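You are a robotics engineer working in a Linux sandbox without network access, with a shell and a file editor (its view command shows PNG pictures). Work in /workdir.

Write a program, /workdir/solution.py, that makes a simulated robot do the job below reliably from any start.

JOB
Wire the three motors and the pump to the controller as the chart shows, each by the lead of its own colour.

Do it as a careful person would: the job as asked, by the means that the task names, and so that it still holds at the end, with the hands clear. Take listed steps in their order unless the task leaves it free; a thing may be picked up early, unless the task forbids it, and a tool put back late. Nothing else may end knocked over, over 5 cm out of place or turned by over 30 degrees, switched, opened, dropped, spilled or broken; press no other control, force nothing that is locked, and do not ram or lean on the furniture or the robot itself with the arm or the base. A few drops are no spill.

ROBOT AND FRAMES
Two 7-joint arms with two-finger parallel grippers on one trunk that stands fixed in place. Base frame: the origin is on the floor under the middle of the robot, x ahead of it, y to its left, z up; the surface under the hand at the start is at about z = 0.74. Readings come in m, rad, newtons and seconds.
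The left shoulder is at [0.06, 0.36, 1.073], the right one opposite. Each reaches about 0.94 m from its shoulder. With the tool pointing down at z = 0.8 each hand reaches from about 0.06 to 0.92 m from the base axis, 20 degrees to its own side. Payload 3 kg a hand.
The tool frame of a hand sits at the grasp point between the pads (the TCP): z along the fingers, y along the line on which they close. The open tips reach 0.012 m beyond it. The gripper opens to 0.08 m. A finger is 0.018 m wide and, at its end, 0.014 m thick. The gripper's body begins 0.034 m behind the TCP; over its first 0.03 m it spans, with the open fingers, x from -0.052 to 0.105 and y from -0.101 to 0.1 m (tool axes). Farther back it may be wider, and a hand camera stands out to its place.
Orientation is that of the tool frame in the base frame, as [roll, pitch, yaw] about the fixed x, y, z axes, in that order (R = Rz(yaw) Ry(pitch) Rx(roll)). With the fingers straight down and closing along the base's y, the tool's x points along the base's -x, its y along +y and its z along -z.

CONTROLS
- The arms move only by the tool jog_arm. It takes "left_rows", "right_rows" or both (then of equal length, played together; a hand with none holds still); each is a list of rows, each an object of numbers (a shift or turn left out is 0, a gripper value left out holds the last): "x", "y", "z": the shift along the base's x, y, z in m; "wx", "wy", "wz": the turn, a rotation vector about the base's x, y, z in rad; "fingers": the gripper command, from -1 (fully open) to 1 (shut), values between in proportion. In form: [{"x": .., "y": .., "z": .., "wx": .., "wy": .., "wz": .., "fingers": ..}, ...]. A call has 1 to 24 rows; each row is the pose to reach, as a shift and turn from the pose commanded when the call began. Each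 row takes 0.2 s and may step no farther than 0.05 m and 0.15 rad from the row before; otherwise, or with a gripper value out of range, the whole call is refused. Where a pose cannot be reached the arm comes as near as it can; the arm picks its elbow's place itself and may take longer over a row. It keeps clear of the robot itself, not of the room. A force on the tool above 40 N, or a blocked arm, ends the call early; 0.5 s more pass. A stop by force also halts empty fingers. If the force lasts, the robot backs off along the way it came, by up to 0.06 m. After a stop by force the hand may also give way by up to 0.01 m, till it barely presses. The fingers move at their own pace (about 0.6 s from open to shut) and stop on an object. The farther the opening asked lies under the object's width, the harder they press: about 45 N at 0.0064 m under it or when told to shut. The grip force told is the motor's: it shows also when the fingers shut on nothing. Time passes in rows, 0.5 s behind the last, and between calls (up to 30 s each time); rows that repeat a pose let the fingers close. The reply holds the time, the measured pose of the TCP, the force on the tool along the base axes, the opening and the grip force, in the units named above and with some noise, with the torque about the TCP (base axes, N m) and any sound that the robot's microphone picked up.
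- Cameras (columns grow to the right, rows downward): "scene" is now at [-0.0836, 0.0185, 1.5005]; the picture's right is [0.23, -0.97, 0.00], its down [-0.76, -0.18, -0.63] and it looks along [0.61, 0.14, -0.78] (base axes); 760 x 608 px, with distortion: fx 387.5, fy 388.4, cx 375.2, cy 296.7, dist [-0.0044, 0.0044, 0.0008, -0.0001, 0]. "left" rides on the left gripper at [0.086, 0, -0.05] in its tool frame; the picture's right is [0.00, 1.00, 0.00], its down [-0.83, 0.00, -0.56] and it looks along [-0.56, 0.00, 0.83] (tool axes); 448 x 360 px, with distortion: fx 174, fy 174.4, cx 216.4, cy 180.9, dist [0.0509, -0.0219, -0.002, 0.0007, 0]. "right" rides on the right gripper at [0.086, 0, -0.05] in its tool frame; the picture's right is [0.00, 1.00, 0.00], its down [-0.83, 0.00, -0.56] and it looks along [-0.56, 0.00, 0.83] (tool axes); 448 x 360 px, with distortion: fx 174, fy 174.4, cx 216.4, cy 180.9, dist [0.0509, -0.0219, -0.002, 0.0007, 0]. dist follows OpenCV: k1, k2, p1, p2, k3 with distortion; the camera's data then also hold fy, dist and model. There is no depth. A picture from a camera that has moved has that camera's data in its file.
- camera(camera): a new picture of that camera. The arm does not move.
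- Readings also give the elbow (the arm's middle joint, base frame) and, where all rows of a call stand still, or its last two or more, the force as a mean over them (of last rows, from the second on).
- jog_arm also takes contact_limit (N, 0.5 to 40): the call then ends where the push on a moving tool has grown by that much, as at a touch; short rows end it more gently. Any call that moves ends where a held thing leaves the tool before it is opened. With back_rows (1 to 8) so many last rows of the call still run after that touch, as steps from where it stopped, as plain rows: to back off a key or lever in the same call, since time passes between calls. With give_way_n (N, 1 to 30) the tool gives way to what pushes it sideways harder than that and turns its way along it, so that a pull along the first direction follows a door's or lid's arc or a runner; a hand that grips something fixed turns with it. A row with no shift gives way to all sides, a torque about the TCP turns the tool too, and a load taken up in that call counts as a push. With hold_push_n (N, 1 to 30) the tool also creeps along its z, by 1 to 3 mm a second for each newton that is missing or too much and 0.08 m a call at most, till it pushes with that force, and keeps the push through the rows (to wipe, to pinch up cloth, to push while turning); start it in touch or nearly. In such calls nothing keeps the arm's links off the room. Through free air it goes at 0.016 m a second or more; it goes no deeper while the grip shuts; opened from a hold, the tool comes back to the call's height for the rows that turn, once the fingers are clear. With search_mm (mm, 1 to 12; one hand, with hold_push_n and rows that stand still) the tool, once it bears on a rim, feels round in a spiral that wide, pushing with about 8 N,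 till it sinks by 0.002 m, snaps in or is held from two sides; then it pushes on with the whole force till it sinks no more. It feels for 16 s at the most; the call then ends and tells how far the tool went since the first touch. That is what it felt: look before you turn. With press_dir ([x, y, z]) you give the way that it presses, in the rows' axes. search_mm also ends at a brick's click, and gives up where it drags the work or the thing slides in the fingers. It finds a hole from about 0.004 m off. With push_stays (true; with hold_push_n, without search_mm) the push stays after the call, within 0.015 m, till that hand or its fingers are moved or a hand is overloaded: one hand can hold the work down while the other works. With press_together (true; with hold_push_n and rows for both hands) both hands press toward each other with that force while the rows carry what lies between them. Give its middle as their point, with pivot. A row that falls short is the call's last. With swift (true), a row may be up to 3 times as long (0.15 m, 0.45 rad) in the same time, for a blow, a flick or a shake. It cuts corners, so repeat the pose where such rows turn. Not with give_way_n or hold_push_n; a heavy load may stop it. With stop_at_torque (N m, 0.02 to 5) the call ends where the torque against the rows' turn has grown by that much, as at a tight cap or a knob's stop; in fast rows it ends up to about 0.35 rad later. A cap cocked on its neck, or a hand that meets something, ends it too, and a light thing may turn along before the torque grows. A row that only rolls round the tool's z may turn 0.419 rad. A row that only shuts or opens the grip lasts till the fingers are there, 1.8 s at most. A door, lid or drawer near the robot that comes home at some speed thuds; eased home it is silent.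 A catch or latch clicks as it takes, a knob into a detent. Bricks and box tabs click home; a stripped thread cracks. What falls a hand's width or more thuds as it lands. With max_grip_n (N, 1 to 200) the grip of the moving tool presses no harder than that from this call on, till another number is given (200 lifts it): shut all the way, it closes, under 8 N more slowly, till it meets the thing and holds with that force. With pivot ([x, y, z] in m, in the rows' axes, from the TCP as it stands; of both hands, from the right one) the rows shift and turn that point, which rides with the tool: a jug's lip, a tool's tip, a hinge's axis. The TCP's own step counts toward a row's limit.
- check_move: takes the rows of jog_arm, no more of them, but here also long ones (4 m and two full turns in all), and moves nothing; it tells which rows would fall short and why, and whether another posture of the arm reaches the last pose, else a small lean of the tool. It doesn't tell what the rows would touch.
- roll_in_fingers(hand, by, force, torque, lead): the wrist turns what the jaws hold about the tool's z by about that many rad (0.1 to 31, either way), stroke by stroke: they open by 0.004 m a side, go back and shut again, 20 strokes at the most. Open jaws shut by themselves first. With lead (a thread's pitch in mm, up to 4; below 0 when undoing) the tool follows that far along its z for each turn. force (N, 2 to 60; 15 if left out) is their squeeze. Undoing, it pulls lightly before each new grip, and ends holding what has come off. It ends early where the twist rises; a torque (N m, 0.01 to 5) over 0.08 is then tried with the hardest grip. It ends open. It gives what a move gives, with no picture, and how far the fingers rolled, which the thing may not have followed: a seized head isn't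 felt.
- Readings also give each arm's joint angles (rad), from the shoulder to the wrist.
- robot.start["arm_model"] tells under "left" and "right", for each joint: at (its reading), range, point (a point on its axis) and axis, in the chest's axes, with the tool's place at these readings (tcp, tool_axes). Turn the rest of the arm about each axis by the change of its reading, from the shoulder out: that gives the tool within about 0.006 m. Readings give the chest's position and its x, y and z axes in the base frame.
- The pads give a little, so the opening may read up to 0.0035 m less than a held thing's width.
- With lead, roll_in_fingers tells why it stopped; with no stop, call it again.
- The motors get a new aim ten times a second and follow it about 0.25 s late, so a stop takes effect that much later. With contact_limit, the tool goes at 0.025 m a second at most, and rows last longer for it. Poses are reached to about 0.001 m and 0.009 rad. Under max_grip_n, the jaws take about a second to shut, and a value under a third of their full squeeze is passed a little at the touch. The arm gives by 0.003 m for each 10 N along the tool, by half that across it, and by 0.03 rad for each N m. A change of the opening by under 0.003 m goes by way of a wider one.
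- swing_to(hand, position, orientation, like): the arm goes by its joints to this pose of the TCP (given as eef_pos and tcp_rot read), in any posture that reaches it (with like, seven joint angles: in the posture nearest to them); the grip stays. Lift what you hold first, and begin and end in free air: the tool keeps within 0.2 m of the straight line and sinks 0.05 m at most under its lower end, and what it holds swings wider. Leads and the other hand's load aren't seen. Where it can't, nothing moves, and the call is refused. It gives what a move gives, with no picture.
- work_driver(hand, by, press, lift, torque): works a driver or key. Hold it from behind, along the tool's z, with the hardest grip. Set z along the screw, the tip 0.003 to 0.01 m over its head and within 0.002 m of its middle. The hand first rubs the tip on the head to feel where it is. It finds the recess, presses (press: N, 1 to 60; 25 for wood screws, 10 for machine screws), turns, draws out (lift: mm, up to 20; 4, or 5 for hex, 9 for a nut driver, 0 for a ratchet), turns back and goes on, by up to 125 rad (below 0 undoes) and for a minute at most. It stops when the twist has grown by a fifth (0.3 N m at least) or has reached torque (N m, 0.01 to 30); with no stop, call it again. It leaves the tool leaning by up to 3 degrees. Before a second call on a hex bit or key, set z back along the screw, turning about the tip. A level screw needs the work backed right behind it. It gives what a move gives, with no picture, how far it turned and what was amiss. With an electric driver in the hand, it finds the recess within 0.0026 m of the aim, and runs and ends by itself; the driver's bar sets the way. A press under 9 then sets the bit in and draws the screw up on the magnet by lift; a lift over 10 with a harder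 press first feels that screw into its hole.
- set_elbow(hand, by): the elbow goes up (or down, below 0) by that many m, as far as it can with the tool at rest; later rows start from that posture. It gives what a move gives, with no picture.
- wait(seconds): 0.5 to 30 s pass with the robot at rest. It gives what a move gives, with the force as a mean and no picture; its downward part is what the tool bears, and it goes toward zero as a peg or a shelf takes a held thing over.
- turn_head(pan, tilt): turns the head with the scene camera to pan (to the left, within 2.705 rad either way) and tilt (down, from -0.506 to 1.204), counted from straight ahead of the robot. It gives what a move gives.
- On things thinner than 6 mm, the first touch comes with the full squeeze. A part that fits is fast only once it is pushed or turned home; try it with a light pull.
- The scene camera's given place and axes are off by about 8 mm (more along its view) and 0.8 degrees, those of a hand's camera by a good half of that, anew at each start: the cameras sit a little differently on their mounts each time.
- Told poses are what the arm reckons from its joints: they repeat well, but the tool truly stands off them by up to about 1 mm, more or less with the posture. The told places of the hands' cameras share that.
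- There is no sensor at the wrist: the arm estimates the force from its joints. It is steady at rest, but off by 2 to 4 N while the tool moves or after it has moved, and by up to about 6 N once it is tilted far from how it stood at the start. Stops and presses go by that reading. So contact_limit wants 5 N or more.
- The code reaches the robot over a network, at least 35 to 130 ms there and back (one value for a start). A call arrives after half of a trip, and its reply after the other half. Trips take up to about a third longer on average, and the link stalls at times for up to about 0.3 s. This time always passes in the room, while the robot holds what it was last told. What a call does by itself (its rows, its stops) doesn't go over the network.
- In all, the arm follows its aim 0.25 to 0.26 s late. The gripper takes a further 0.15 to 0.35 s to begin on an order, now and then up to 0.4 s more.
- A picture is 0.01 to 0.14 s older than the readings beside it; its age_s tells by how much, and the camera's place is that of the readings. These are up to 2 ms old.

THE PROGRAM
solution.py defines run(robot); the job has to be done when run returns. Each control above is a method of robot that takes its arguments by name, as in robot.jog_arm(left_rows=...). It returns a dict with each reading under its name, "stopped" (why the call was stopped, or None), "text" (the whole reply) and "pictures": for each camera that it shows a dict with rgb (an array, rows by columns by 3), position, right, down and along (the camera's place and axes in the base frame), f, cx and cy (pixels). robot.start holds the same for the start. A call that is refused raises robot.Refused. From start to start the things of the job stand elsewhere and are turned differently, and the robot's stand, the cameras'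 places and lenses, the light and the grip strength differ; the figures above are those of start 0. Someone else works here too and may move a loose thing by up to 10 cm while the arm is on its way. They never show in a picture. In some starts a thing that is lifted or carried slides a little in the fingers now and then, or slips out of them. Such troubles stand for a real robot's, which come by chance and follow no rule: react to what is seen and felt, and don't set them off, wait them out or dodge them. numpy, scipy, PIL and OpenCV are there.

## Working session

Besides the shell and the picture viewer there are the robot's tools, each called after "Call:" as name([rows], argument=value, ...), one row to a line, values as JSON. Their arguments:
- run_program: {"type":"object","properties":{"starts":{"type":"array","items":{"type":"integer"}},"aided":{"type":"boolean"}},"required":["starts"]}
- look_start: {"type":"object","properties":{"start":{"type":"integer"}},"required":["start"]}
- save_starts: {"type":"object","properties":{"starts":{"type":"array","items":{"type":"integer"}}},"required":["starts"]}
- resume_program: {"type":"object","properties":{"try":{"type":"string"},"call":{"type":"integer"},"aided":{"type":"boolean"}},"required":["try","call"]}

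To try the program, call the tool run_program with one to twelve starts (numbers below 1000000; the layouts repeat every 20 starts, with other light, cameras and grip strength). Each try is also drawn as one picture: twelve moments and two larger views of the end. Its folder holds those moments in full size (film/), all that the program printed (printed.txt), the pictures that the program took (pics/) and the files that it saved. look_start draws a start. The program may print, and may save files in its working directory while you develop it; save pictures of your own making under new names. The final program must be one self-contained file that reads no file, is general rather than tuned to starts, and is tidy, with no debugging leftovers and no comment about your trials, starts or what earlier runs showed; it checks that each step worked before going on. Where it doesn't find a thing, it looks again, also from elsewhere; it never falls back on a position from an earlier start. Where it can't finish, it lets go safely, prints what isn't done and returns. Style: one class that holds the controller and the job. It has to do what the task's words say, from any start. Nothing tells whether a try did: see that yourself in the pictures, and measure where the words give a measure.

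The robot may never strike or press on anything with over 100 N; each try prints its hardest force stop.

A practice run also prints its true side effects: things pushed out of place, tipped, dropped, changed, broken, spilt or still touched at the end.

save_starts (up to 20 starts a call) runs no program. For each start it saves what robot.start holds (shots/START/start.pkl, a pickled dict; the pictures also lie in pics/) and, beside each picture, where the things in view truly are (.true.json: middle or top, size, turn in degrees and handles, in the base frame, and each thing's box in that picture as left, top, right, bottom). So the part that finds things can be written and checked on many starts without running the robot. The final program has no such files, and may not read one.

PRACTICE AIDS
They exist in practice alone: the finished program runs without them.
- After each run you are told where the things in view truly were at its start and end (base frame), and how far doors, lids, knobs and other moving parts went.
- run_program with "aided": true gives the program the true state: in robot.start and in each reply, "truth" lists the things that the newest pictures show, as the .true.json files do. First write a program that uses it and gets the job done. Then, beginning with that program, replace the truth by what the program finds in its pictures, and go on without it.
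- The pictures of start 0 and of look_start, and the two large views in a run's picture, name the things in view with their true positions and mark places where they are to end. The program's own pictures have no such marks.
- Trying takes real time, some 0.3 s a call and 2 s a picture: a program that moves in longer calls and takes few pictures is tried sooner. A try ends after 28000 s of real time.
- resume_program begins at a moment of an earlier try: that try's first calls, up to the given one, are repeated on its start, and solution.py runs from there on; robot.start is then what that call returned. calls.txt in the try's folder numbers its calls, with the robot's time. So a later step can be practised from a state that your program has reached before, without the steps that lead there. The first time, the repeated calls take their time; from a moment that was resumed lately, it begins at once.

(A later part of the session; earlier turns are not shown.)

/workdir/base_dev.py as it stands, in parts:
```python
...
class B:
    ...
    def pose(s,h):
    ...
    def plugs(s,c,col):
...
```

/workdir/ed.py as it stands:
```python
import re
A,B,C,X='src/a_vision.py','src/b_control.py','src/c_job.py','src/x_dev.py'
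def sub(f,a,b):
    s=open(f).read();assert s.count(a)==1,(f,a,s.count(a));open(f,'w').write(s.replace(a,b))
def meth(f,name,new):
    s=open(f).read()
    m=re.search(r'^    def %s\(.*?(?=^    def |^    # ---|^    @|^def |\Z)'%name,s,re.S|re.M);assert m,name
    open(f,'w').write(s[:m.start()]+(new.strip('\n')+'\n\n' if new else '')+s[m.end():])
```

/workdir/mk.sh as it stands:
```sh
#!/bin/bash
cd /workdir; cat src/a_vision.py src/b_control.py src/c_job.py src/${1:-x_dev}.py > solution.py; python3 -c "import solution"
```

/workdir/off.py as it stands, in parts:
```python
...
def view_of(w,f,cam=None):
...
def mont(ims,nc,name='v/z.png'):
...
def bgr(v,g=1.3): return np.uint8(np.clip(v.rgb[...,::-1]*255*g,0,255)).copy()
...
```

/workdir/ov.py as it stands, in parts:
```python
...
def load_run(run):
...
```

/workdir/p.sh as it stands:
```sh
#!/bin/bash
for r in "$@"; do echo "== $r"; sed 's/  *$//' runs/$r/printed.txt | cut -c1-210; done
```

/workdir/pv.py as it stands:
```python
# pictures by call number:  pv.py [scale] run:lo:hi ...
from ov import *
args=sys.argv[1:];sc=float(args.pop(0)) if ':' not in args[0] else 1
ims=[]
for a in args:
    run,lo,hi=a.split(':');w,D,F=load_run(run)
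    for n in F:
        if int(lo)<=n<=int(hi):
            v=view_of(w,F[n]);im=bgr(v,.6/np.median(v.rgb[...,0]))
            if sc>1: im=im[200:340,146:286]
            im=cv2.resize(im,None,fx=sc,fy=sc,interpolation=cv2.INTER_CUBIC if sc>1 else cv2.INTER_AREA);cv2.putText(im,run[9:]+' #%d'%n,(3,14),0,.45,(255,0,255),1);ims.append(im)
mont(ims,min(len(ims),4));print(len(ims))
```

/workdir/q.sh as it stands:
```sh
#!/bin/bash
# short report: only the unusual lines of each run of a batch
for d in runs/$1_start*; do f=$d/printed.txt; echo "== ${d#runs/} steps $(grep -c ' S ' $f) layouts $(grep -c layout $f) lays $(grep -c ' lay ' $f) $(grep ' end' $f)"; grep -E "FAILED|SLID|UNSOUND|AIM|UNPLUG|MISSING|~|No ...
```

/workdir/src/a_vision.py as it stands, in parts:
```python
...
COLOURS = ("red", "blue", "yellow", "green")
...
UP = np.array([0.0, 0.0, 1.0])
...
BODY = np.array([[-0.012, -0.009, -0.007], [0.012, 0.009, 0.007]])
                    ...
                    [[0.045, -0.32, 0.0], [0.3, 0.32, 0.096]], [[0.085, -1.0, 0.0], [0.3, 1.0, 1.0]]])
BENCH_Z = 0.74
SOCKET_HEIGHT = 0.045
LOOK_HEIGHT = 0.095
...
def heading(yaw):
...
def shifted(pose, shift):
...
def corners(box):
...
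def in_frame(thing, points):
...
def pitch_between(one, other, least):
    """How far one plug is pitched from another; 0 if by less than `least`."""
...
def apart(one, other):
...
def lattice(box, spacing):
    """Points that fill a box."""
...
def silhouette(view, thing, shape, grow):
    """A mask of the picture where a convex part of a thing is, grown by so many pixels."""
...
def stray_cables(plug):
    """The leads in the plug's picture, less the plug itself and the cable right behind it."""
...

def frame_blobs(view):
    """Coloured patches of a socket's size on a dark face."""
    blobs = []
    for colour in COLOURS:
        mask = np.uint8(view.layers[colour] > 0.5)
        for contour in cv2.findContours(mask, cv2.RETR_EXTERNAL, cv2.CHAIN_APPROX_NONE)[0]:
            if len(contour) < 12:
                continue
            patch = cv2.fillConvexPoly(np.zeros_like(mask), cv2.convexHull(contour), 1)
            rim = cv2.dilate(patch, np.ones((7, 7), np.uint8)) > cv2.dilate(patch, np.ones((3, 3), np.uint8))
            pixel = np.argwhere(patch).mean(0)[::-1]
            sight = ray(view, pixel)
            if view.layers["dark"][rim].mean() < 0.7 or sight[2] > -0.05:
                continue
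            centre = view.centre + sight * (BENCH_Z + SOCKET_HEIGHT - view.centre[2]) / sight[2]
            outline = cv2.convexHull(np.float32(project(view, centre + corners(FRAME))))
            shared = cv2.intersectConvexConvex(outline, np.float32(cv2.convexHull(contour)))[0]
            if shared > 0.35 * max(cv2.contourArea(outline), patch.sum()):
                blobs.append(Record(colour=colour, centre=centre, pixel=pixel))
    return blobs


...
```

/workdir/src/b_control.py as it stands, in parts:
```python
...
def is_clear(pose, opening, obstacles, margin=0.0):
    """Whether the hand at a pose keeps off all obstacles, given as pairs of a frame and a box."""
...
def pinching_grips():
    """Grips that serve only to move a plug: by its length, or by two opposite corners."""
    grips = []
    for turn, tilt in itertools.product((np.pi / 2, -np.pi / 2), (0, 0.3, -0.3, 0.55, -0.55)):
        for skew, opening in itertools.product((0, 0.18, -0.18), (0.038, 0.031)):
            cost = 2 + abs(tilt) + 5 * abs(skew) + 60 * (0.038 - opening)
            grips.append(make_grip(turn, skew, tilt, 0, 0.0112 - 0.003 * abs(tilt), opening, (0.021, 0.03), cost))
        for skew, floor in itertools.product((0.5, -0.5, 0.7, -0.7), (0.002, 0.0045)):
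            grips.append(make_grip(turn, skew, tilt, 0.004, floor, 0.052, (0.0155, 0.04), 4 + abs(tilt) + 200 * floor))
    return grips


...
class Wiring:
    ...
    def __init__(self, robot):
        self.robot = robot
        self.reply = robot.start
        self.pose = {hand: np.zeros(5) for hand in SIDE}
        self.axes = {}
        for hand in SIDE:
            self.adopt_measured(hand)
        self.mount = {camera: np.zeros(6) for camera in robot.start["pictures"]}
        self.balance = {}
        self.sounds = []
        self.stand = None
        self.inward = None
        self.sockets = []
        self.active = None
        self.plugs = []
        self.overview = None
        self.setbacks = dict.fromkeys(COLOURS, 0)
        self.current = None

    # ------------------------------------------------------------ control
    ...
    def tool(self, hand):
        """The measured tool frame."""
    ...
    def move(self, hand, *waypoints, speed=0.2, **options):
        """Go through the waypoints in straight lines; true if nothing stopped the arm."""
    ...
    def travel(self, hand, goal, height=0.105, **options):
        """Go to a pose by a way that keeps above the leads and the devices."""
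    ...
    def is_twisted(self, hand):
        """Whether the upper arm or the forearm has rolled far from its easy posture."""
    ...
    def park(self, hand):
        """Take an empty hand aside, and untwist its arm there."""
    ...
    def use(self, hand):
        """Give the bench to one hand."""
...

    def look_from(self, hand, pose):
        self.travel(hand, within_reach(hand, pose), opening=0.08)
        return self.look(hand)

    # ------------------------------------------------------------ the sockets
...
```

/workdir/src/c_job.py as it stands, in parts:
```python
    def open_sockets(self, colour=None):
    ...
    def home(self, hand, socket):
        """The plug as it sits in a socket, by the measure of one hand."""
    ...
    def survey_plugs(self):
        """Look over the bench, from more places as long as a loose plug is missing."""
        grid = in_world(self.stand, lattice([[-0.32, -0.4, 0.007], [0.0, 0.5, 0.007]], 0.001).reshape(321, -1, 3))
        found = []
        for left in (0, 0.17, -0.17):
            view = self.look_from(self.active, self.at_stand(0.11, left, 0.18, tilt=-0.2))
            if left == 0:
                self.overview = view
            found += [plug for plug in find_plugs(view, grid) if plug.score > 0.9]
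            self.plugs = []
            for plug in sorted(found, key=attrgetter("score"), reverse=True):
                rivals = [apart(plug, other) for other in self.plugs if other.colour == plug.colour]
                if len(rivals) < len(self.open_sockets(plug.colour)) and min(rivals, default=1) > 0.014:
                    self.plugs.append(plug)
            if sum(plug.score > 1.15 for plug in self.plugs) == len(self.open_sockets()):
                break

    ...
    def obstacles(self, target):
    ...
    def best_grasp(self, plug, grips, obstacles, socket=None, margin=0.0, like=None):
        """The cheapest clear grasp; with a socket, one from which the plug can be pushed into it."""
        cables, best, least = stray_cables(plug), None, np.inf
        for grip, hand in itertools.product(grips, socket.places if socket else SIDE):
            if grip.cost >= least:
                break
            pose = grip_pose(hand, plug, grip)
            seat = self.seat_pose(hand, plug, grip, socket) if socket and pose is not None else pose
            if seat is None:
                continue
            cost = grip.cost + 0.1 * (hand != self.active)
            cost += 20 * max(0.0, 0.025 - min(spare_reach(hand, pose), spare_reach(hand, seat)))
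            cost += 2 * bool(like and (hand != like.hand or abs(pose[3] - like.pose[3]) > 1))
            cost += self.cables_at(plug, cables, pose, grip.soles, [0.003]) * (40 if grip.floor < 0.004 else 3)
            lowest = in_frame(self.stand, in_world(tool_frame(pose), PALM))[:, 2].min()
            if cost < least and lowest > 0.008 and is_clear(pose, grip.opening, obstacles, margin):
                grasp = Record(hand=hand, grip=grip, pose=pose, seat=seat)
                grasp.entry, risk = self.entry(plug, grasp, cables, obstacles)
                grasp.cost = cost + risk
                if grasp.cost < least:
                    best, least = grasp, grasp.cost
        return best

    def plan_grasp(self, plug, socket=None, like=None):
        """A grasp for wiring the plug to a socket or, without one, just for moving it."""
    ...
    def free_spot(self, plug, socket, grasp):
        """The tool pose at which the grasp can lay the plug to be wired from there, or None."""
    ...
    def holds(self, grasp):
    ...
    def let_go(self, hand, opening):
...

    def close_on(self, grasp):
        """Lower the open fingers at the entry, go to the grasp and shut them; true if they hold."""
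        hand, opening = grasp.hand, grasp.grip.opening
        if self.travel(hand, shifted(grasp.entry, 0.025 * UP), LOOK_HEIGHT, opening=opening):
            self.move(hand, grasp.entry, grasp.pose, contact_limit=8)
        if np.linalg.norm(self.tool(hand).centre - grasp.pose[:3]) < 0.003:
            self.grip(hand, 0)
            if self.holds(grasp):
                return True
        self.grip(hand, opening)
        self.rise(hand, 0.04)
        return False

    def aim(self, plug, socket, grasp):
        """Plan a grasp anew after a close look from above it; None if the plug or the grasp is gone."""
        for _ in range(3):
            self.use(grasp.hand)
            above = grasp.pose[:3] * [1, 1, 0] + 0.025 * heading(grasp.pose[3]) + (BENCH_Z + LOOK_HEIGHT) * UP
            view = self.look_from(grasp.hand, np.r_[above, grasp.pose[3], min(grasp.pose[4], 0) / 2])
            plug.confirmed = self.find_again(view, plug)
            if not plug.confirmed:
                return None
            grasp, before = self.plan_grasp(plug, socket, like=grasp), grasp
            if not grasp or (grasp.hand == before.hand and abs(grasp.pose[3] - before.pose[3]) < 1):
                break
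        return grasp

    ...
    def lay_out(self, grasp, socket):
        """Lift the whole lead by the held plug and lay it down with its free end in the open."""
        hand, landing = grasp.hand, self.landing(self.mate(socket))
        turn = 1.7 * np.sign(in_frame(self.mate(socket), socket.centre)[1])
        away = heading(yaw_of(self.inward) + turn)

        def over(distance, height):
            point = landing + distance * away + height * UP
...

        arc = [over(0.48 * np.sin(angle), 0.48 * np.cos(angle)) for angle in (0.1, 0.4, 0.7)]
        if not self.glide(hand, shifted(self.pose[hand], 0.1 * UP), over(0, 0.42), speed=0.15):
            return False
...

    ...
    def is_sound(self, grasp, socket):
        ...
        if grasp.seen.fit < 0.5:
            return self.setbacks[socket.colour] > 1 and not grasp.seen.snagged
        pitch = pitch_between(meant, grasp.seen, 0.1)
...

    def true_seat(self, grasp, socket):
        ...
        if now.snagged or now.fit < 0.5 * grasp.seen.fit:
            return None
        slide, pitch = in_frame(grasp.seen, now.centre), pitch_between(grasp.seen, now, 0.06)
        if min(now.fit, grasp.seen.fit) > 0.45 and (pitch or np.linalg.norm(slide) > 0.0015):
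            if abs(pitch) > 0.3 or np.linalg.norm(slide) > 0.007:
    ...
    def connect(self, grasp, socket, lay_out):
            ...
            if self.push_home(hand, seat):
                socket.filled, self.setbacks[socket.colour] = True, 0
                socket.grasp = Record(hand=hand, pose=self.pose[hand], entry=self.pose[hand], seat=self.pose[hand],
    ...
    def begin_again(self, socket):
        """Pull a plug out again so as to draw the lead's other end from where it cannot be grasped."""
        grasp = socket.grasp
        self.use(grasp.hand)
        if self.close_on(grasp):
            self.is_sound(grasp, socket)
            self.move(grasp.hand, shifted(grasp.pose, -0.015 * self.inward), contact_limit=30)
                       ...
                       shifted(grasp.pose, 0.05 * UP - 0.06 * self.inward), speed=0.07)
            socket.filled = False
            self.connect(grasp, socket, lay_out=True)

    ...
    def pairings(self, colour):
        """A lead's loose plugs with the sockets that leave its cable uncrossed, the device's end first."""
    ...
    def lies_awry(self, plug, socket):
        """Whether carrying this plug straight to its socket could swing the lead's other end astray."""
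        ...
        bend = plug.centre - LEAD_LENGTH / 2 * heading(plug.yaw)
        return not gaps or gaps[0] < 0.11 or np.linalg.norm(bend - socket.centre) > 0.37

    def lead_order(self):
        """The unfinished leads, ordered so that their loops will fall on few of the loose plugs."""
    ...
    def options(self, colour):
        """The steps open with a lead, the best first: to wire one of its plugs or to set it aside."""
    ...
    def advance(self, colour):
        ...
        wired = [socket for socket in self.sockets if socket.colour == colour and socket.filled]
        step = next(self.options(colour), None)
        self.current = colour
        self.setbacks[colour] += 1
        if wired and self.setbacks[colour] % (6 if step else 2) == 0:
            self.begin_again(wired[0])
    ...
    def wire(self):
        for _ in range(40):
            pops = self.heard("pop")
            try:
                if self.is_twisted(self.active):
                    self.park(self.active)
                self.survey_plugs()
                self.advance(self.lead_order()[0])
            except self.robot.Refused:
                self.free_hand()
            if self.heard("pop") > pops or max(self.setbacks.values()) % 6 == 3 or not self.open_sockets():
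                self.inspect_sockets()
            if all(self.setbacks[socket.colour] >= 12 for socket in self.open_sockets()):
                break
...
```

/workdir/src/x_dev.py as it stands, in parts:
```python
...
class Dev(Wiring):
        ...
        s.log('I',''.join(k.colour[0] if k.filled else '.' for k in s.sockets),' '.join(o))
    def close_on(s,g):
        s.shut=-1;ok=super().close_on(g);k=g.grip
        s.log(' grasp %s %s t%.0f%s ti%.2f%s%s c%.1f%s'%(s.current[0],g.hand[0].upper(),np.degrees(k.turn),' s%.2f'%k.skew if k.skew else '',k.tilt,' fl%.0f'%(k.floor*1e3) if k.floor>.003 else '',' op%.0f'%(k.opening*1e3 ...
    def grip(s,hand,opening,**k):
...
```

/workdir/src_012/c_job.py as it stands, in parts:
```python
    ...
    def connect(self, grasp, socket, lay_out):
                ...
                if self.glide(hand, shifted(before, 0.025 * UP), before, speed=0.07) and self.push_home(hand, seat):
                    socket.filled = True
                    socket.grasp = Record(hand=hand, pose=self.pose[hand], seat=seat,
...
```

```bash
cd /workdir; ./q.sh 013 9; ./p.sh 013_start19 | grep -v " S \| I " | head -40 | cut -c1-130; grep -h " I " runs/013_start{0,7,11,15,1}/printed.txt | cut -c1-140
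```

```text
== 013_start0 steps 16 layouts 4 lays 2 #409 end
#131  AIM no grasp y(70,29)-58
#186  AIM not seen y(211,34)-62/0.94
#196  AIM not seen y(215,35)-78/0.97
#207  AIM not seen y(215,34)-78/1.00
#234  AIM not seen y(215,34)-72/0.97
#247  AIM not seen y(215,34)-78/0.98
#255  UNPLUG yellow
#262    ~ None ['heard: pop'] (31,-181,55)
#326   UNSOUND f0.49 SNAG[-1.0 -1.2 0.9 -2] T[-2.3 0.3 1.3 -1] [0.0 0.0 0.0 0]
== 013_start1 steps 9 layouts 2 lays 1 #233 end
== 013_start11 steps 14 layouts 2 lays 3 #318 end
#60    ~ SWING [ 1.9  0.6 -2.5  2.7  0.4  1.  -1. ] [-0.2 -0.5 -0.4  2.7 -0.2  0.9 -0.4]
#191  grasp b L t0 ti0.00 fl5 c1.6 (128,-164) FAILED 20.3
#204  grasp b L t0 ti0.00 fl5 c1.4 (129,-166) FAILED 20.3
#215  grasp b L t0 ti0.00 fl5 c1.5 (130,-166) FAILED 20.4
== 013_start15 steps 13 layouts 3 lays 4 #306    ~ None ['SHORT row 6 (row 6: joint 1 at its end (1 is at the shoulder); short by 0.041 m and 0.0 rad)'] (50,-81,130)
#319 end
#107   SLID f0.82[-1.4 -0.9 -0.7 -8] T[-2.1 -0.7 1.4 -8]
#182  grasp r L t90 ti0.30 fl10 op38 c4.9 e30 (162,7) FAILED 0.0
#306    ~ None ['SHORT row 6 (row 6: joint 1 at its end (1 is at the shoulder); short by 0.041 m and 0.0 rad)'] (50,-81,130)
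== 013_start19 steps 40 layouts 7 lays 2 #620 end
#83  grasp y R t0 ti0.12 c0.0 (125,8) FAILED 13.3
#95  grasp y R t0 ti0.12 c0.0 (126,8) FAILED 13.3
#108  grasp y R t0 ti0.12 c0.0 (126,8) FAILED 13.3
#123  grasp y R t0 ti0.12 c0.0 (124,9) FAILED 13.3
#136  grasp y R t0 ti0.12 c0.0 (124,9) FAILED 13.3
#138  UNPLUG yellow
#144    ~ None ['heard: pop'] (29,-181,56)
#176    ~ touch  (162,57,25)
#201  grasp y R t0 ti0.12 c0.0 (119,29) FAILED 13.3
== 013_start7 steps 11 layouts 2 lays 2 #330 end
#253    ~ None ['heard: pop'] (79,-53,78)
== 013_start19
#37 stand [0.679 0.011 0.74 ] -0.12 L-R [ 2.3  2.1 -0.1]
#44  grasp y L t90 ti0.00 fl11 op38 c2.0 (91,35) 22.6
#44  lay (136,37)
#56  grasp y R t180 ti-0.30 c0.8 (135,41) 17.1
#57   held f0.81[-2.0 -1.5 -1.8 3] T[-1.4 -0.2 0.0 0] [-0.5 -1.6 0.0 0]
#57  layout (140,-6)
#67   push [-0.0 -1.9 0.1] f0.89[-4.0 -0.9 -2.7 -2] T[-1.6 0.1 -0.9 -4] q 0.5 -0.9
#83  grasp y R t0 ti0.12 c0.0 (125,8) FAILED 13.3
#95  grasp y R t0 ti0.12 c0.0 (126,8) FAILED 13.3
#108  grasp y R t0 ti0.12 c0.0 (126,8) FAILED 13.3
#123  grasp y R t0 ti0.12 c0.0 (124,9) FAILED 13.3
#136  grasp y R t0 ti0.12 c0.0 (124,9) FAILED 13.3
#138  UNPLUG yellow
#142  grasp y R t180 ti-0.30 op23 c0.0 (13,-181) 17.1
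#143   held f0.15[3.2 -1.0 0.6 10] T[1.9 -0.1 0.6 1] [0.0 0.0 0.0 0]
#144    ~ None ['heard: pop'] (29,-181,56)
#147  layout (140,74)
#161   push [-1.7 -0.1 1.2] f0.91[-0.2 -0.5 -2.8 4] T[3.2 0.1 -0.3 1] q 0.6 -0.9
#176    ~ touch  (162,57,25)
#177  grasp y R t90 ti-0.55 fl10 op38 c2.6 (161,57) 22.6
#177  lay (135,23)
#201  grasp y R t0 ti0.12 c0.0 (119,29) FAILED 13.3
#213  grasp y R t0 ti0.12 c0.0 (118,28) FAILED 13.3
#226  grasp y R t0 ti0.12 c0.0 (117,29) FAILED 13.3
#241  grasp y R t0 ti0.12 c0.0 (117,29) FAILED 13.3
#245  UNPLUG yellow
#250  grasp y R t180 ti-0.30 op23 c0.0 (15,-181) 17.1
#251   held f0.15[2.5 -1.4 0.0 12] T[2.1 0.1 1.6 2] [0.0 0.0 0.0 0]
#252    ~ None ['heard: pop'] (30,-181,56)
#255  layout (140,94)
#265   push [-0.5 0.3 -0.4] f0.88[-1.3 -0.8 -1.2 2] T[1.9 -0.4 1.2 0] q 0.7 -1.0
#280    ~ touch  (155,69,27)
#282  grasp y R t90 ti0.00 fl11 op38 c2.1 (155,68) FAILED -1.0
#290    ~ touch  (155,69,27)
#294  grasp y R t90 ti0.00 fl11 op38 c2.1 (155,68) FAILED -1.0
#308  grasp y R t90 ti0.00 fl11 op38 c2.0 (154,69) FAILED 32.5
#319    ~ touch  (152,69,26)
#321  grasp y R t90 ti0.00 fl11 op38 c2.0 (152,68) FAILED -1.0
#327  AIM no grasp y(150,71)98/1.13
#218 I gybg..b. g1.14/1.5 y0.97/2.0 b1.03/1.0 g1.23/-1.0 b1.14/3.5
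#295 I gybg..b. g1.12/1.5 y0.87/2.0 b1.02/1.0 g1.22/-1.0 b1.16/3.0
#408 I gybgrybr g1.14/1.5 y0.87/1.0 b1.05/1.0 g1.01/-1.0 r1.19/-1.5 y0.59/1.5 y0.97/-2.0 b1.10/3.0 r0.91/-1.0
#282 I .ybgrybr g0.24/4.5 y1.02/2.0 g0.15/4.5 g0.26/4.5 b1.09/1.0 g1.23/0.0 r0.99/0.0 y0.92/0.5 b1.09/2.0 r0.81/-0.5
#328 I gybgrybr g1.02/4.5 y0.98/2.0 b1.10/1.0 g1.23/-0.5 r1.08/0.0 y0.96/0.5 b1.10/2.0 r0.80/-0.5
#225 I g..gr.br g1.11/2.5 g1.20/0.0 r1.12/0.0 b1.11/3.5 r0.92/1.0
#315 I gybgrybr g1.13/2.5 y0.95/1.5 b1.14/1.5 g1.25/0.0 r1.12/0.5 y0.78/2.5 b1.16/3.0 r0.92/1.5
#318 I gybgrybr g1.11/3.0 y0.99/1.5 b1.17/1.5 g0.92/1.0 r0.90/2.0 y0.82/0.0 b0.95/1.0 r0.65/0.5 r0.80/0.5
#232 I gybgrybr g1.10/2.5 y1.14/1.5 b1.10/2.5 g1.28/1.0 r1.21/0.5 y1.06/1.0 b1.15/4.0 r0.69/1.0 r1.08/1.0
```

```bash
cd /workdir && python3 pv.py 0.7 013_start19:70:80 013_start19:168:173 013_start0:177:186 013_start11:184:189; ./p.sh 013_start19 | grep " S " | sed 's/b(.*) *[-0-9]* y/y/' | cut -c1-50 | tr '\n' ' '
```

```text
7
#39 S y(50,20)-110 #50 S y(50,20)-110 #74 S y(124,7)92 #85 S y(125,7)92 #101 S y(125,7)92/1.14 #112 S y(124,8)88 #125 S y(124,8)84 #138 S y(124,8)78 #171 S y(160,57)90 #190 S y(118,28)92 #203 S y(118,29)90 #217 S y(117,29)84 #230 S y(117,29)80 #245 S y(116,30)76 #275 S y(154,69)96 #285 S y(153,69)96 #299 S y(151,69)94 #313 S y(150,69)96 #324 S y(149,69)96 #340 S y(148,69)96 #370 S y(132,2)88 #381 S y(133,2)88 #391 S y(132,2)88 #397 S y(132,2)88 #401 S y(132,2)88 #407 S y(132,2)88 #447 S y(148,59)98/1.12 #457 S y(148,59)100 #466 S y(147,59)100 #482 S y(147,60)98 #495 S y(148,59)100 #506 S y(148,59)98 #537 S y(136,-2)88 #546 S y(136,-2)86 #550 S y(136,-2)88 #556 S y(135,-2)88 #560 S y(136,-2)86 #565 S y(135,-2)88 #596 S y(149,58)100/1.12 #609 S y(148,59)96 
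```

View /workdir/v/z.png

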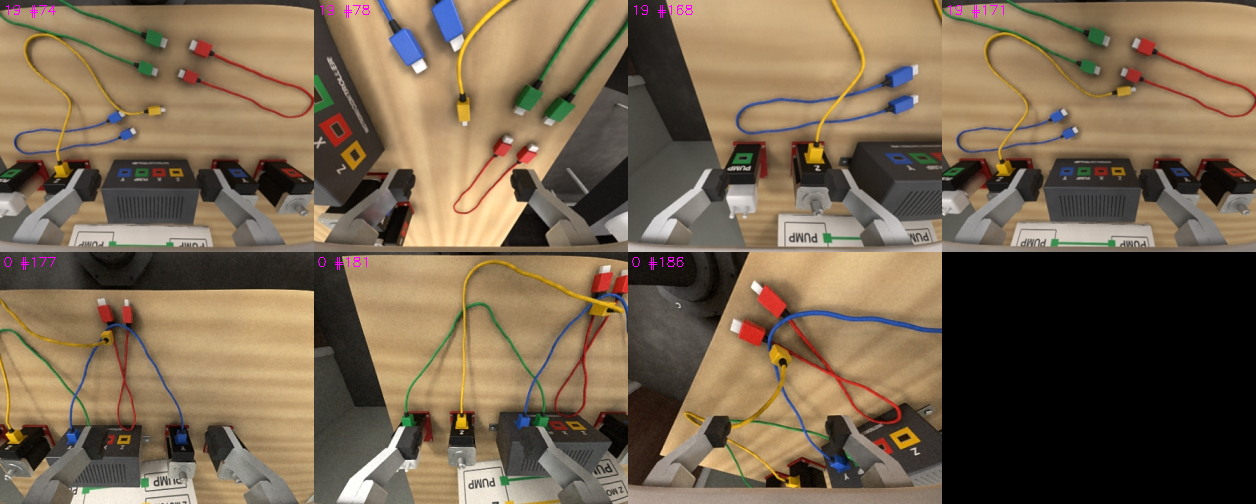

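```bash
cd /workdir && python3 ov.py 013_start0:0:180 013_start0:295:360; ./p.sh 013_start15 | awk -F'[# ]' '$2>=90 && $2<=108' | grep -v " S " | cut -c1-150;  ./p.sh 013_start7 | awk -F'[# ]' '$2>=238 && $2<=262' | cut -c1-150; ./p.sh 013_start0 | awk -F'[# ]' '$2>=125 && $2<=175' | cut -c1-150
```

```text
10
#97  grasp y R t0 ti0.00 fl5 op28 c2.1 (142,94) 17.4
#98   held f0.74[-2.2 -1.4 1.5 6] T[-2.7 -0.0 2.3 5] [0.1 -1.4 0.0 0]
#98  layout (140,-6)
#107   SLID f0.82[-1.4 -0.9 -0.7 -8] T[-2.1 -0.7 1.4 -8]
#107  lay (201,-101)
#240   push [2.7 1.1 -0.6] f0.85[2.5 0.4 -0.3 -0] T[1.2 -0.8 1.0 0] q -2.3 -1.1
#246 S g(207,-140)60
#251  grasp g R t0 ti0.12 c0.0 (209,-143) 17.3
#252   held f0.82[2.8 1.0 -1.1 -0] T[1.0 -0.5 0.5 0] [0.6 1.0 -0.0 0]
#253    ~ None ['heard: pop'] (79,-53,78)
#259   push [-0.6 1.2 0.4] f0.79[1.4 -0.3 -0.1 -1] T[1.5 -0.3 1.2 -1] q -0.7 0.8
#126 S r(210,107)-90 r(192,124)-94 y(70,33)-56 y(34,59)-54
#131  AIM no grasp y(70,29)-58
#137  grasp y R t90 s-0.18 ti0.00 fl11 op31 c3.3 (70,30) 22.6
#137  lay (190,-7)
#143 S r(208,100)-90 r(189,114)-94 y(186,-8)-102 y(34,56)-56
#152  grasp y R t180 ti-0.30 c0.8 (186,-3) 17.3
#153   held f0.84[-0.1 -1.2 -2.2 5] T[-0.1 -0.5 2.0 3] [1.8 -1.1 0.0 0]
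#153  layout (140,74)
#166   push [-0.9 -0.9 0.6] f0.90[-2.0 -2.1 -2.3 6] T[-0.3 0.2 1.2 3] q 0.1 -0.6
```

View /workdir/v/z.png

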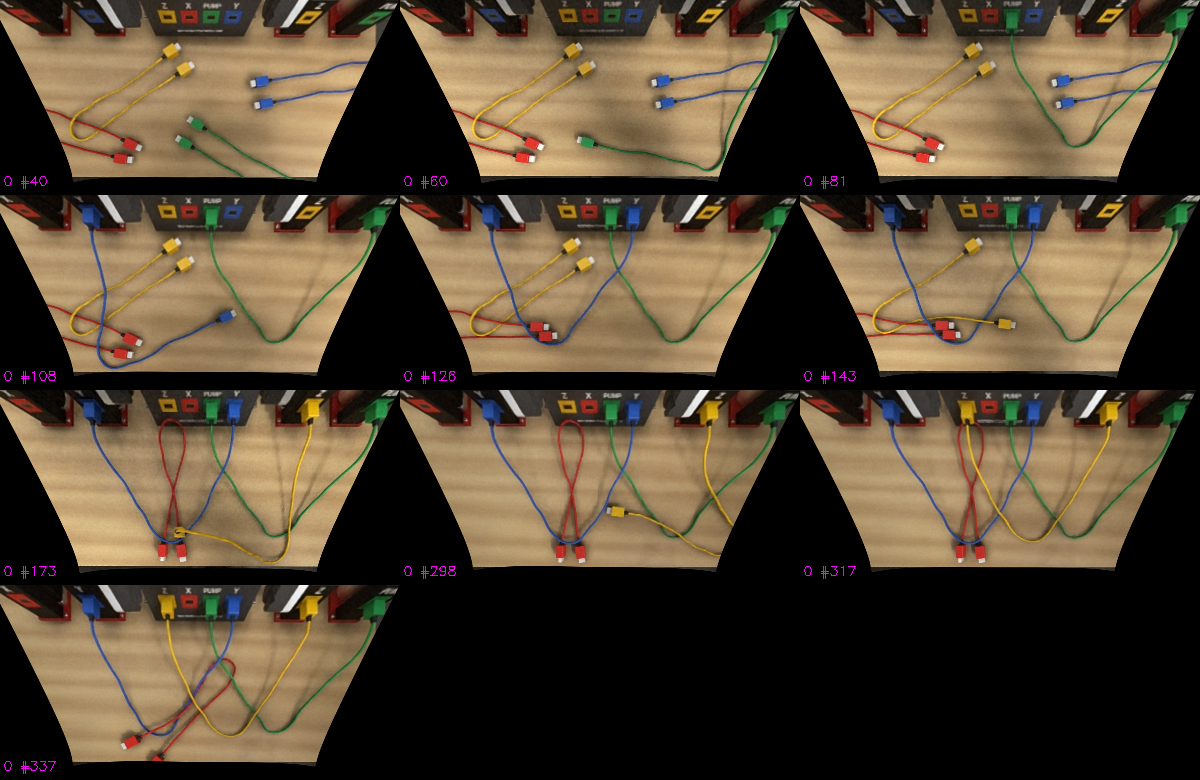

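```bash
cd /workdir && ./p.sh 013_start7 | awk -F'[# ]' '$2>=205 && $2<=240' | cut -c1-150; python3 pv.py 0.7 013_start7:215:268
```

```text
#206  grasp b L t0 ti0.00 fl5 c1.5 (175,-20) 17.3
#207   held f0.82[0.2 0.2 1.8 7] T[-0.1 -0.2 3.1 7] [0.6 0.1 1.5 7]
#214   push [2.2 -1.4 -0.5] f0.82[2.1 0.8 1.9 6] T[0.4 0.0 3.0 7] q -0.3 0.2
#228 S g(168,-156)72 g(199,-128)72/1.11
#234  grasp g R t0 s-0.17 ti0.12 op24 c1.7 (171,-158) 17.3
#235   held f0.53[3.0 0.9 -0.9 0] T[1.4 -0.5 0.2 0] [1.3 0.9 -0.0 0]
#240   push [2.7 1.1 -0.6] f0.85[2.5 0.4 -0.3 -0] T[1.2 -0.8 1.0 0] q -2.3 -1.1
11
```

View /workdir/v/z.png

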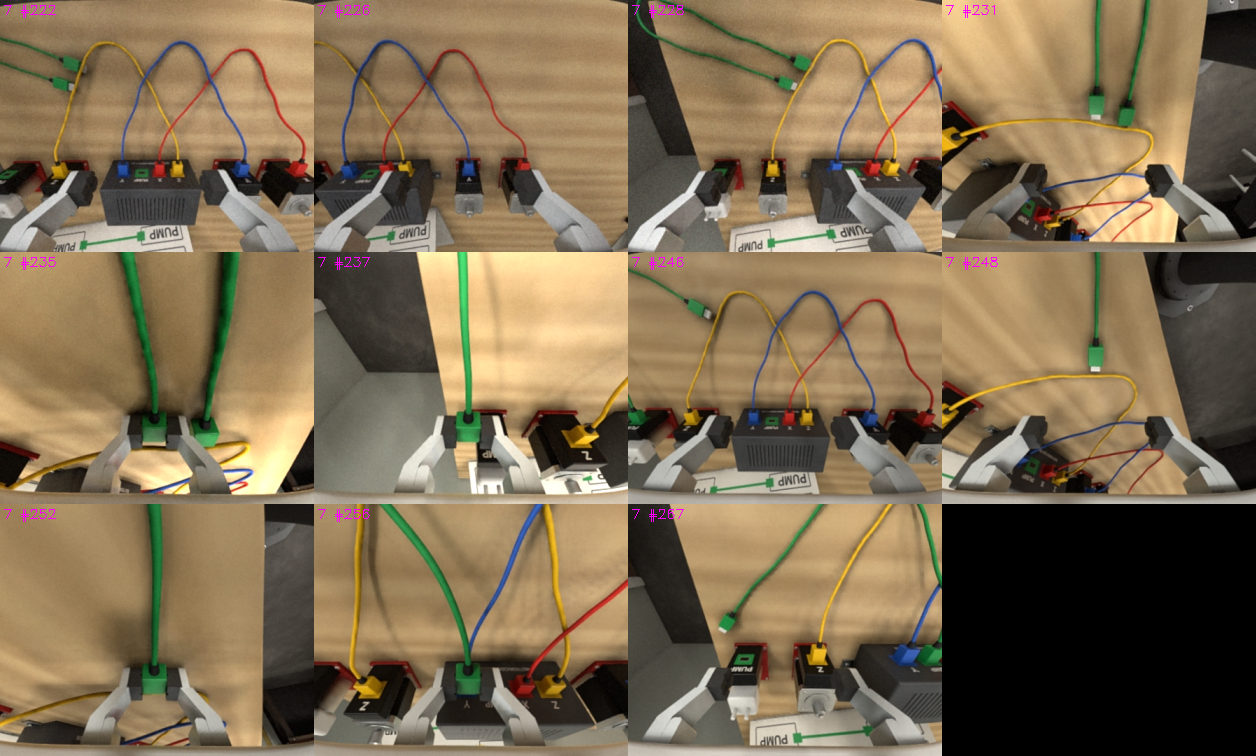

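```bash
cd /workdir && cat > e4.py <<'E'
from ed import *
sub(A,'''def frame_blobs(view):''','''def lies_over(view, upper, lower):
    """Whether the lead of one colour hides a piece of another lead's cable."""
    _, labels, stats, _ = cv2.connectedComponentsWithStats(np.uint8(view.layers[lower] > 0.3))
    pieces = [np.uint8(labels == label) for label in np.flatnonzero(stats[:, cv2.CC_STAT_AREA] > 15) if label]
    near = sum(cv2.dilate(piece, np.ones((9, 9), np.uint8)) for piece in pieces)
    return ((near > 1) & (view.layers[upper] > 0.5)).any()


def frame_blobs(view):''')
sub(B,"self.current = None","self.current = None\n        self.misses = []")
sub(B,'''    def look_from(self, hand, pose):
''','''    def look_from(self, hand, pose):
        if self.is_twisted(hand):
            self.park(hand)
''')
sub(C,'''                if self.is_twisted(self.active):
                    self.park(self.active)
''','')
sub(C,'''        cables, best, least = stray_cables(plug), None, np.inf
''','''        cables, best, least = stray_cables(plug), None, np.inf
        misses = [miss for miss in self.misses if miss.colour == plug.colour and apart(miss, plug) < 0.02]
''')
sub(C,'''            cost += 20 * max(0.0, 0.025''','''            cost += sum(miss.cost for miss in misses if miss.widths in (None, grip.widths))
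            cost += 20 * max(0.0, 0.025''')
meth(C,'close_on','''
    def note_miss(self, plug, cost, widths=None):
        """Make one kind of grip, or all of them, dearer on a plug for as long as it lies there."""
        self.misses.append(Record(colour=plug.colour, centre=plug.centre, widths=widths, cost=cost))

    def tip_over(self, plug, grasp):
        """Roll a plug that stands on its narrow side between the fingers onto its flat."""
        self.grip(grasp.hand, 0.036)
        across = heading(grasp.pose[3] + np.pi / 2) * (-1) ** self.setbacks[plug.colour]
        for way in (across, -across):
            poses = [shifted(grasp.pose, aside * way + (height - grasp.grip.floor) * UP)
                     for aside, height in ((0.009, 0.004), (0.014, 0.013), (0.02, 0.019), (0.029, 0.021))]
            if all(is_clear(pose, 0.036, self.obstacles(plug), -0.001) for pose in poses):
                self.move(grasp.hand, *poses, contact_limit=8)
                return

    def close_on(self, plug, grasp):
        """Lower the open fingers at the entry, go to the grasp and shut them; true if they hold."""
        hand, opening = grasp.hand, grasp.grip.opening
        if self.travel(hand, shifted(grasp.entry, 0.025 * UP), LOOK_HEIGHT, opening=opening):
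            self.move(hand, grasp.entry, grasp.pose, contact_limit=8)
        if np.linalg.norm(self.tool(hand).centre - grasp.pose[:3]) < 0.003:
            self.grip(hand, 0)
            if self.holds(grasp):
                return True
        if abs(self.opening(hand) - 2 * BODY[1, 2]) < 0.0015:
            self.note_miss(plug, 1.5, grasp.grip.widths)
            self.tip_over(plug, grasp)
        else:
            self.note_miss(plug, 3, grasp.grip.widths)
        self.let_go(hand, opening)
        return False
''')
sub(C,'''            if not plug.confirmed:
                return None''','''            if not plug.confirmed:
                self.note_miss(plug, 6)
                return None''')
sub(B,"opening, (0.021, 0.03), cost","opening, (0.021, 0.035), cost")
sub(C,"for angle in (0.1, 0.4, 0.7)]","for angle in (0.1, 0.4, 0.7, 1.05)]")
sub(C,'''        slide, pitch = in_frame(grasp.seen, now.centre), pitch_between(grasp.seen, now, 0.06)
''','''        slide, pitch = in_frame(grasp.seen, now.centre), pitch_between(plug, now, 0.07)
''')
sub(C,'''        grasp = socket.grasp
        self.use(grasp.hand)
        if self.close_on(grasp):''','''        grasp = socket.grasp
        self.use(grasp.hand)
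        if self.close_on(self.home(grasp.hand, socket), grasp):''')
sub(C,'''            socket.filled = False
            self.connect''','''            socket.filled, self.misses = False, []
            self.connect''')
sub(C,"socket.filled, self.setbacks[socket.colour] = True, 0","socket.filled = True")
sub(C,"return self.setbacks[socket.colour] > 1 and not grasp.seen.snagged","return self.setbacks[socket.colour] > 4 and not grasp.seen.snagged")
sub(C,'''        return not gaps or gaps[0] < 0.11 or np.linalg.norm(bend - socket.centre) > 0.37
''','''        gap, left, _ = np.abs(in_frame(self.stand, bend))
        at_corner = gap > 0.24 and left > 0.27
        return at_corner or min(gaps, default=0) < 0.11 or np.linalg.norm(bend - socket.centre) > 0.37
''')
meth(C,'lead_order','''
    def next_lead(self):
        """The lead to work on: one that lies on top and whose loop will fall on few of the loose plugs."""
        def harm(first, later):
            a, b = (socket.centre - 0.05 * self.inward for socket in self.sockets if socket.colour == first)
            bend = (a + b) / 2 - 0.18 * self.inward
            loop = np.vstack([np.linspace(a, bend, 30), np.linspace(b, bend, 30)])
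            covered = sum(np.exp(-(np.linalg.norm((loop - plug.centre)[:, :2], axis=1).min() / 0.05) ** 2)
                          for plug in self.plugs if plug.colour == later)
            return covered + 2 * lies_over(self.overview, later, first)

        colours = [colour for colour in COLOURS if self.open_sockets(colour)]
        harms = {pair: harm(*pair) for pair in itertools.permutations(colours, 2)}
        order = min(itertools.permutations(colours),
                    key=lambda order: sum(harms[pair] for pair in itertools.combinations(order, 2)))
        return min(order, key=lambda colour: (self.setbacks[colour] // 10, colour != self.current))
''')
meth(C,'options','''
    def next_step(self, colour):
        """The best step with a lead, if any: to wire one of its plugs (with a target) or to set it aside."""
        steps = []
        for rank, (plug, socket) in enumerate(self.pairings(colour)):
            for target, bias in ((socket, 5 * rank), (None, 5 * rank + 3)):
                grasp = self.plan_grasp(plug, target)
                if grasp:
                    steps.append(Record(plug=plug, socket=socket, target=target, grasp=grasp, cost=grasp.cost + bias))
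        for step in sorted(steps, key=attrgetter("cost")):
            if step.target or self.free_spot(step.plug, step.socket, step.grasp) is not None:
                return step
        return None
''')
s=open(C).read().replace("next(self.options(colour), None)","self.next_step(colour)").replace("self.lead_order()[0]","self.next_lead()").replace("self.close_on(grasp):\n            sound","self.close_on(step.plug, grasp):\n            sound");open(C,'w').write(s)
sub(C,"if wired and self.setbacks[colour] % (6 if step else 2) == 0:","if wired and (step.cost > 10 if step else self.setbacks[colour] % 2):")
sub(C,"max(self.setbacks.values()) % 6 == 3","self.setbacks.get(self.current, 0) % 7 == 6")
sub(C,">= 12 for","== 20 for");sub(C,"range(40)","range(80)")
for f in (B,C):
    s=open(f).read().replace("self.setbacks","self.steps");open(f,'w').write(s)
sub(X,"def close_on(s,g):\n        s.shut=-1;ok=super().close_on(g)","def close_on(s,p,g):\n        s.shut=-1;ok=super().close_on(p,g)")
E
python3 e4.py; ./mk.sh; cat > t9.py <<'E'
from ov import *
ims=[]
for run in sys.argv[1:]:
    w,D,F=load_run(run);m=D['marks'][0];n=min(k for k in F if k>m);v=view_of(w,F[n])
    o=[a[0]+'>'+b[0] for a,b in itertools.permutations(COLOURS,2) if lies_over(v,a,b)];print(run,o)
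    im=bgr(v,.62/np.median(v.rgb[...,0]))[:230].copy();cv2.putText(im,run[9:]+' '+' '.join(o),(3,220),0,.5,(255,0,255),1);ims.append(im)
mont(ims,3)
E
python3 t9.py 013_start{0,7,11,15,19,1}
```

```text
013_start0 ['r>y', 'y>r']
013_start7 ['r>y']
013_start11 []
013_start15 ['r>y', 'y>r']
013_start19 ['y>r']
013_start1 []
```

View /workdir/v/z.png

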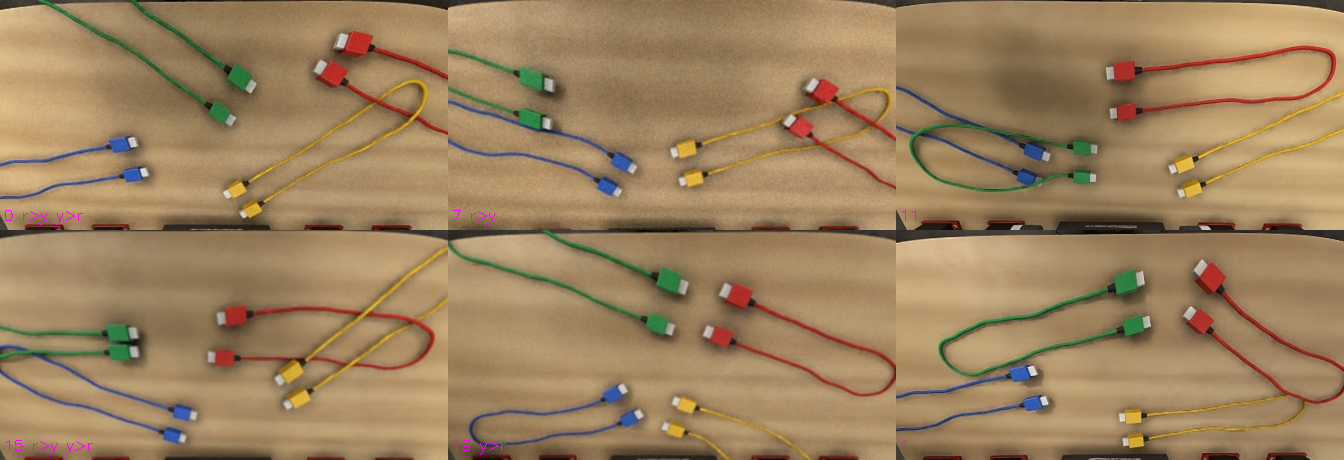

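```bash
cd /workdir && cat > e5.py <<'E'
from ed import *
sub(A,'''def lies_over(view, upper, lower):
    """Whether the lead of one colour hides a piece of another lead's cable."""''','''def lies_over(view, upper, lower, region):
    """Whether the lead of one colour hides a piece of another lead's cable in a region of the picture."""''')
sub(A,"np.ones((9, 9), np.uint8)) for piece","np.ones((11, 11), np.uint8)) for piece")
sub(A,"(view.layers[upper] > 0.5)).any()","(view.layers[upper] * region > 0.5)).any()")
sub(C,'''            return covered + 2 * lies_over(self.overview, later, first)

''','''            lifted = any(self.lies_awry(*pair) for pair in self.pairings(first)[:1])
            return covered + (3 if lifted else 0.7) * lies_over(self.overview, later, first, bench)

        bench = silhouette(self.overview, self.stand, corners(WORK_AREA), 0)
''')
sub(C,"lattice([[-0.32, -0.4, 0.007], [0.0, 0.5, 0.007]], 0.001)","lattice(WORK_AREA, 0.001)")
sub(A,"BENCH_Z = 0.74","WORK_AREA = np.array([[-0.32, -0.4, 0.007], [0.0, 0.5, 0.007]])\nBENCH_Z = 0.74")
E
python3 e5.py; ./mk.sh
```

```text
(no output)
```

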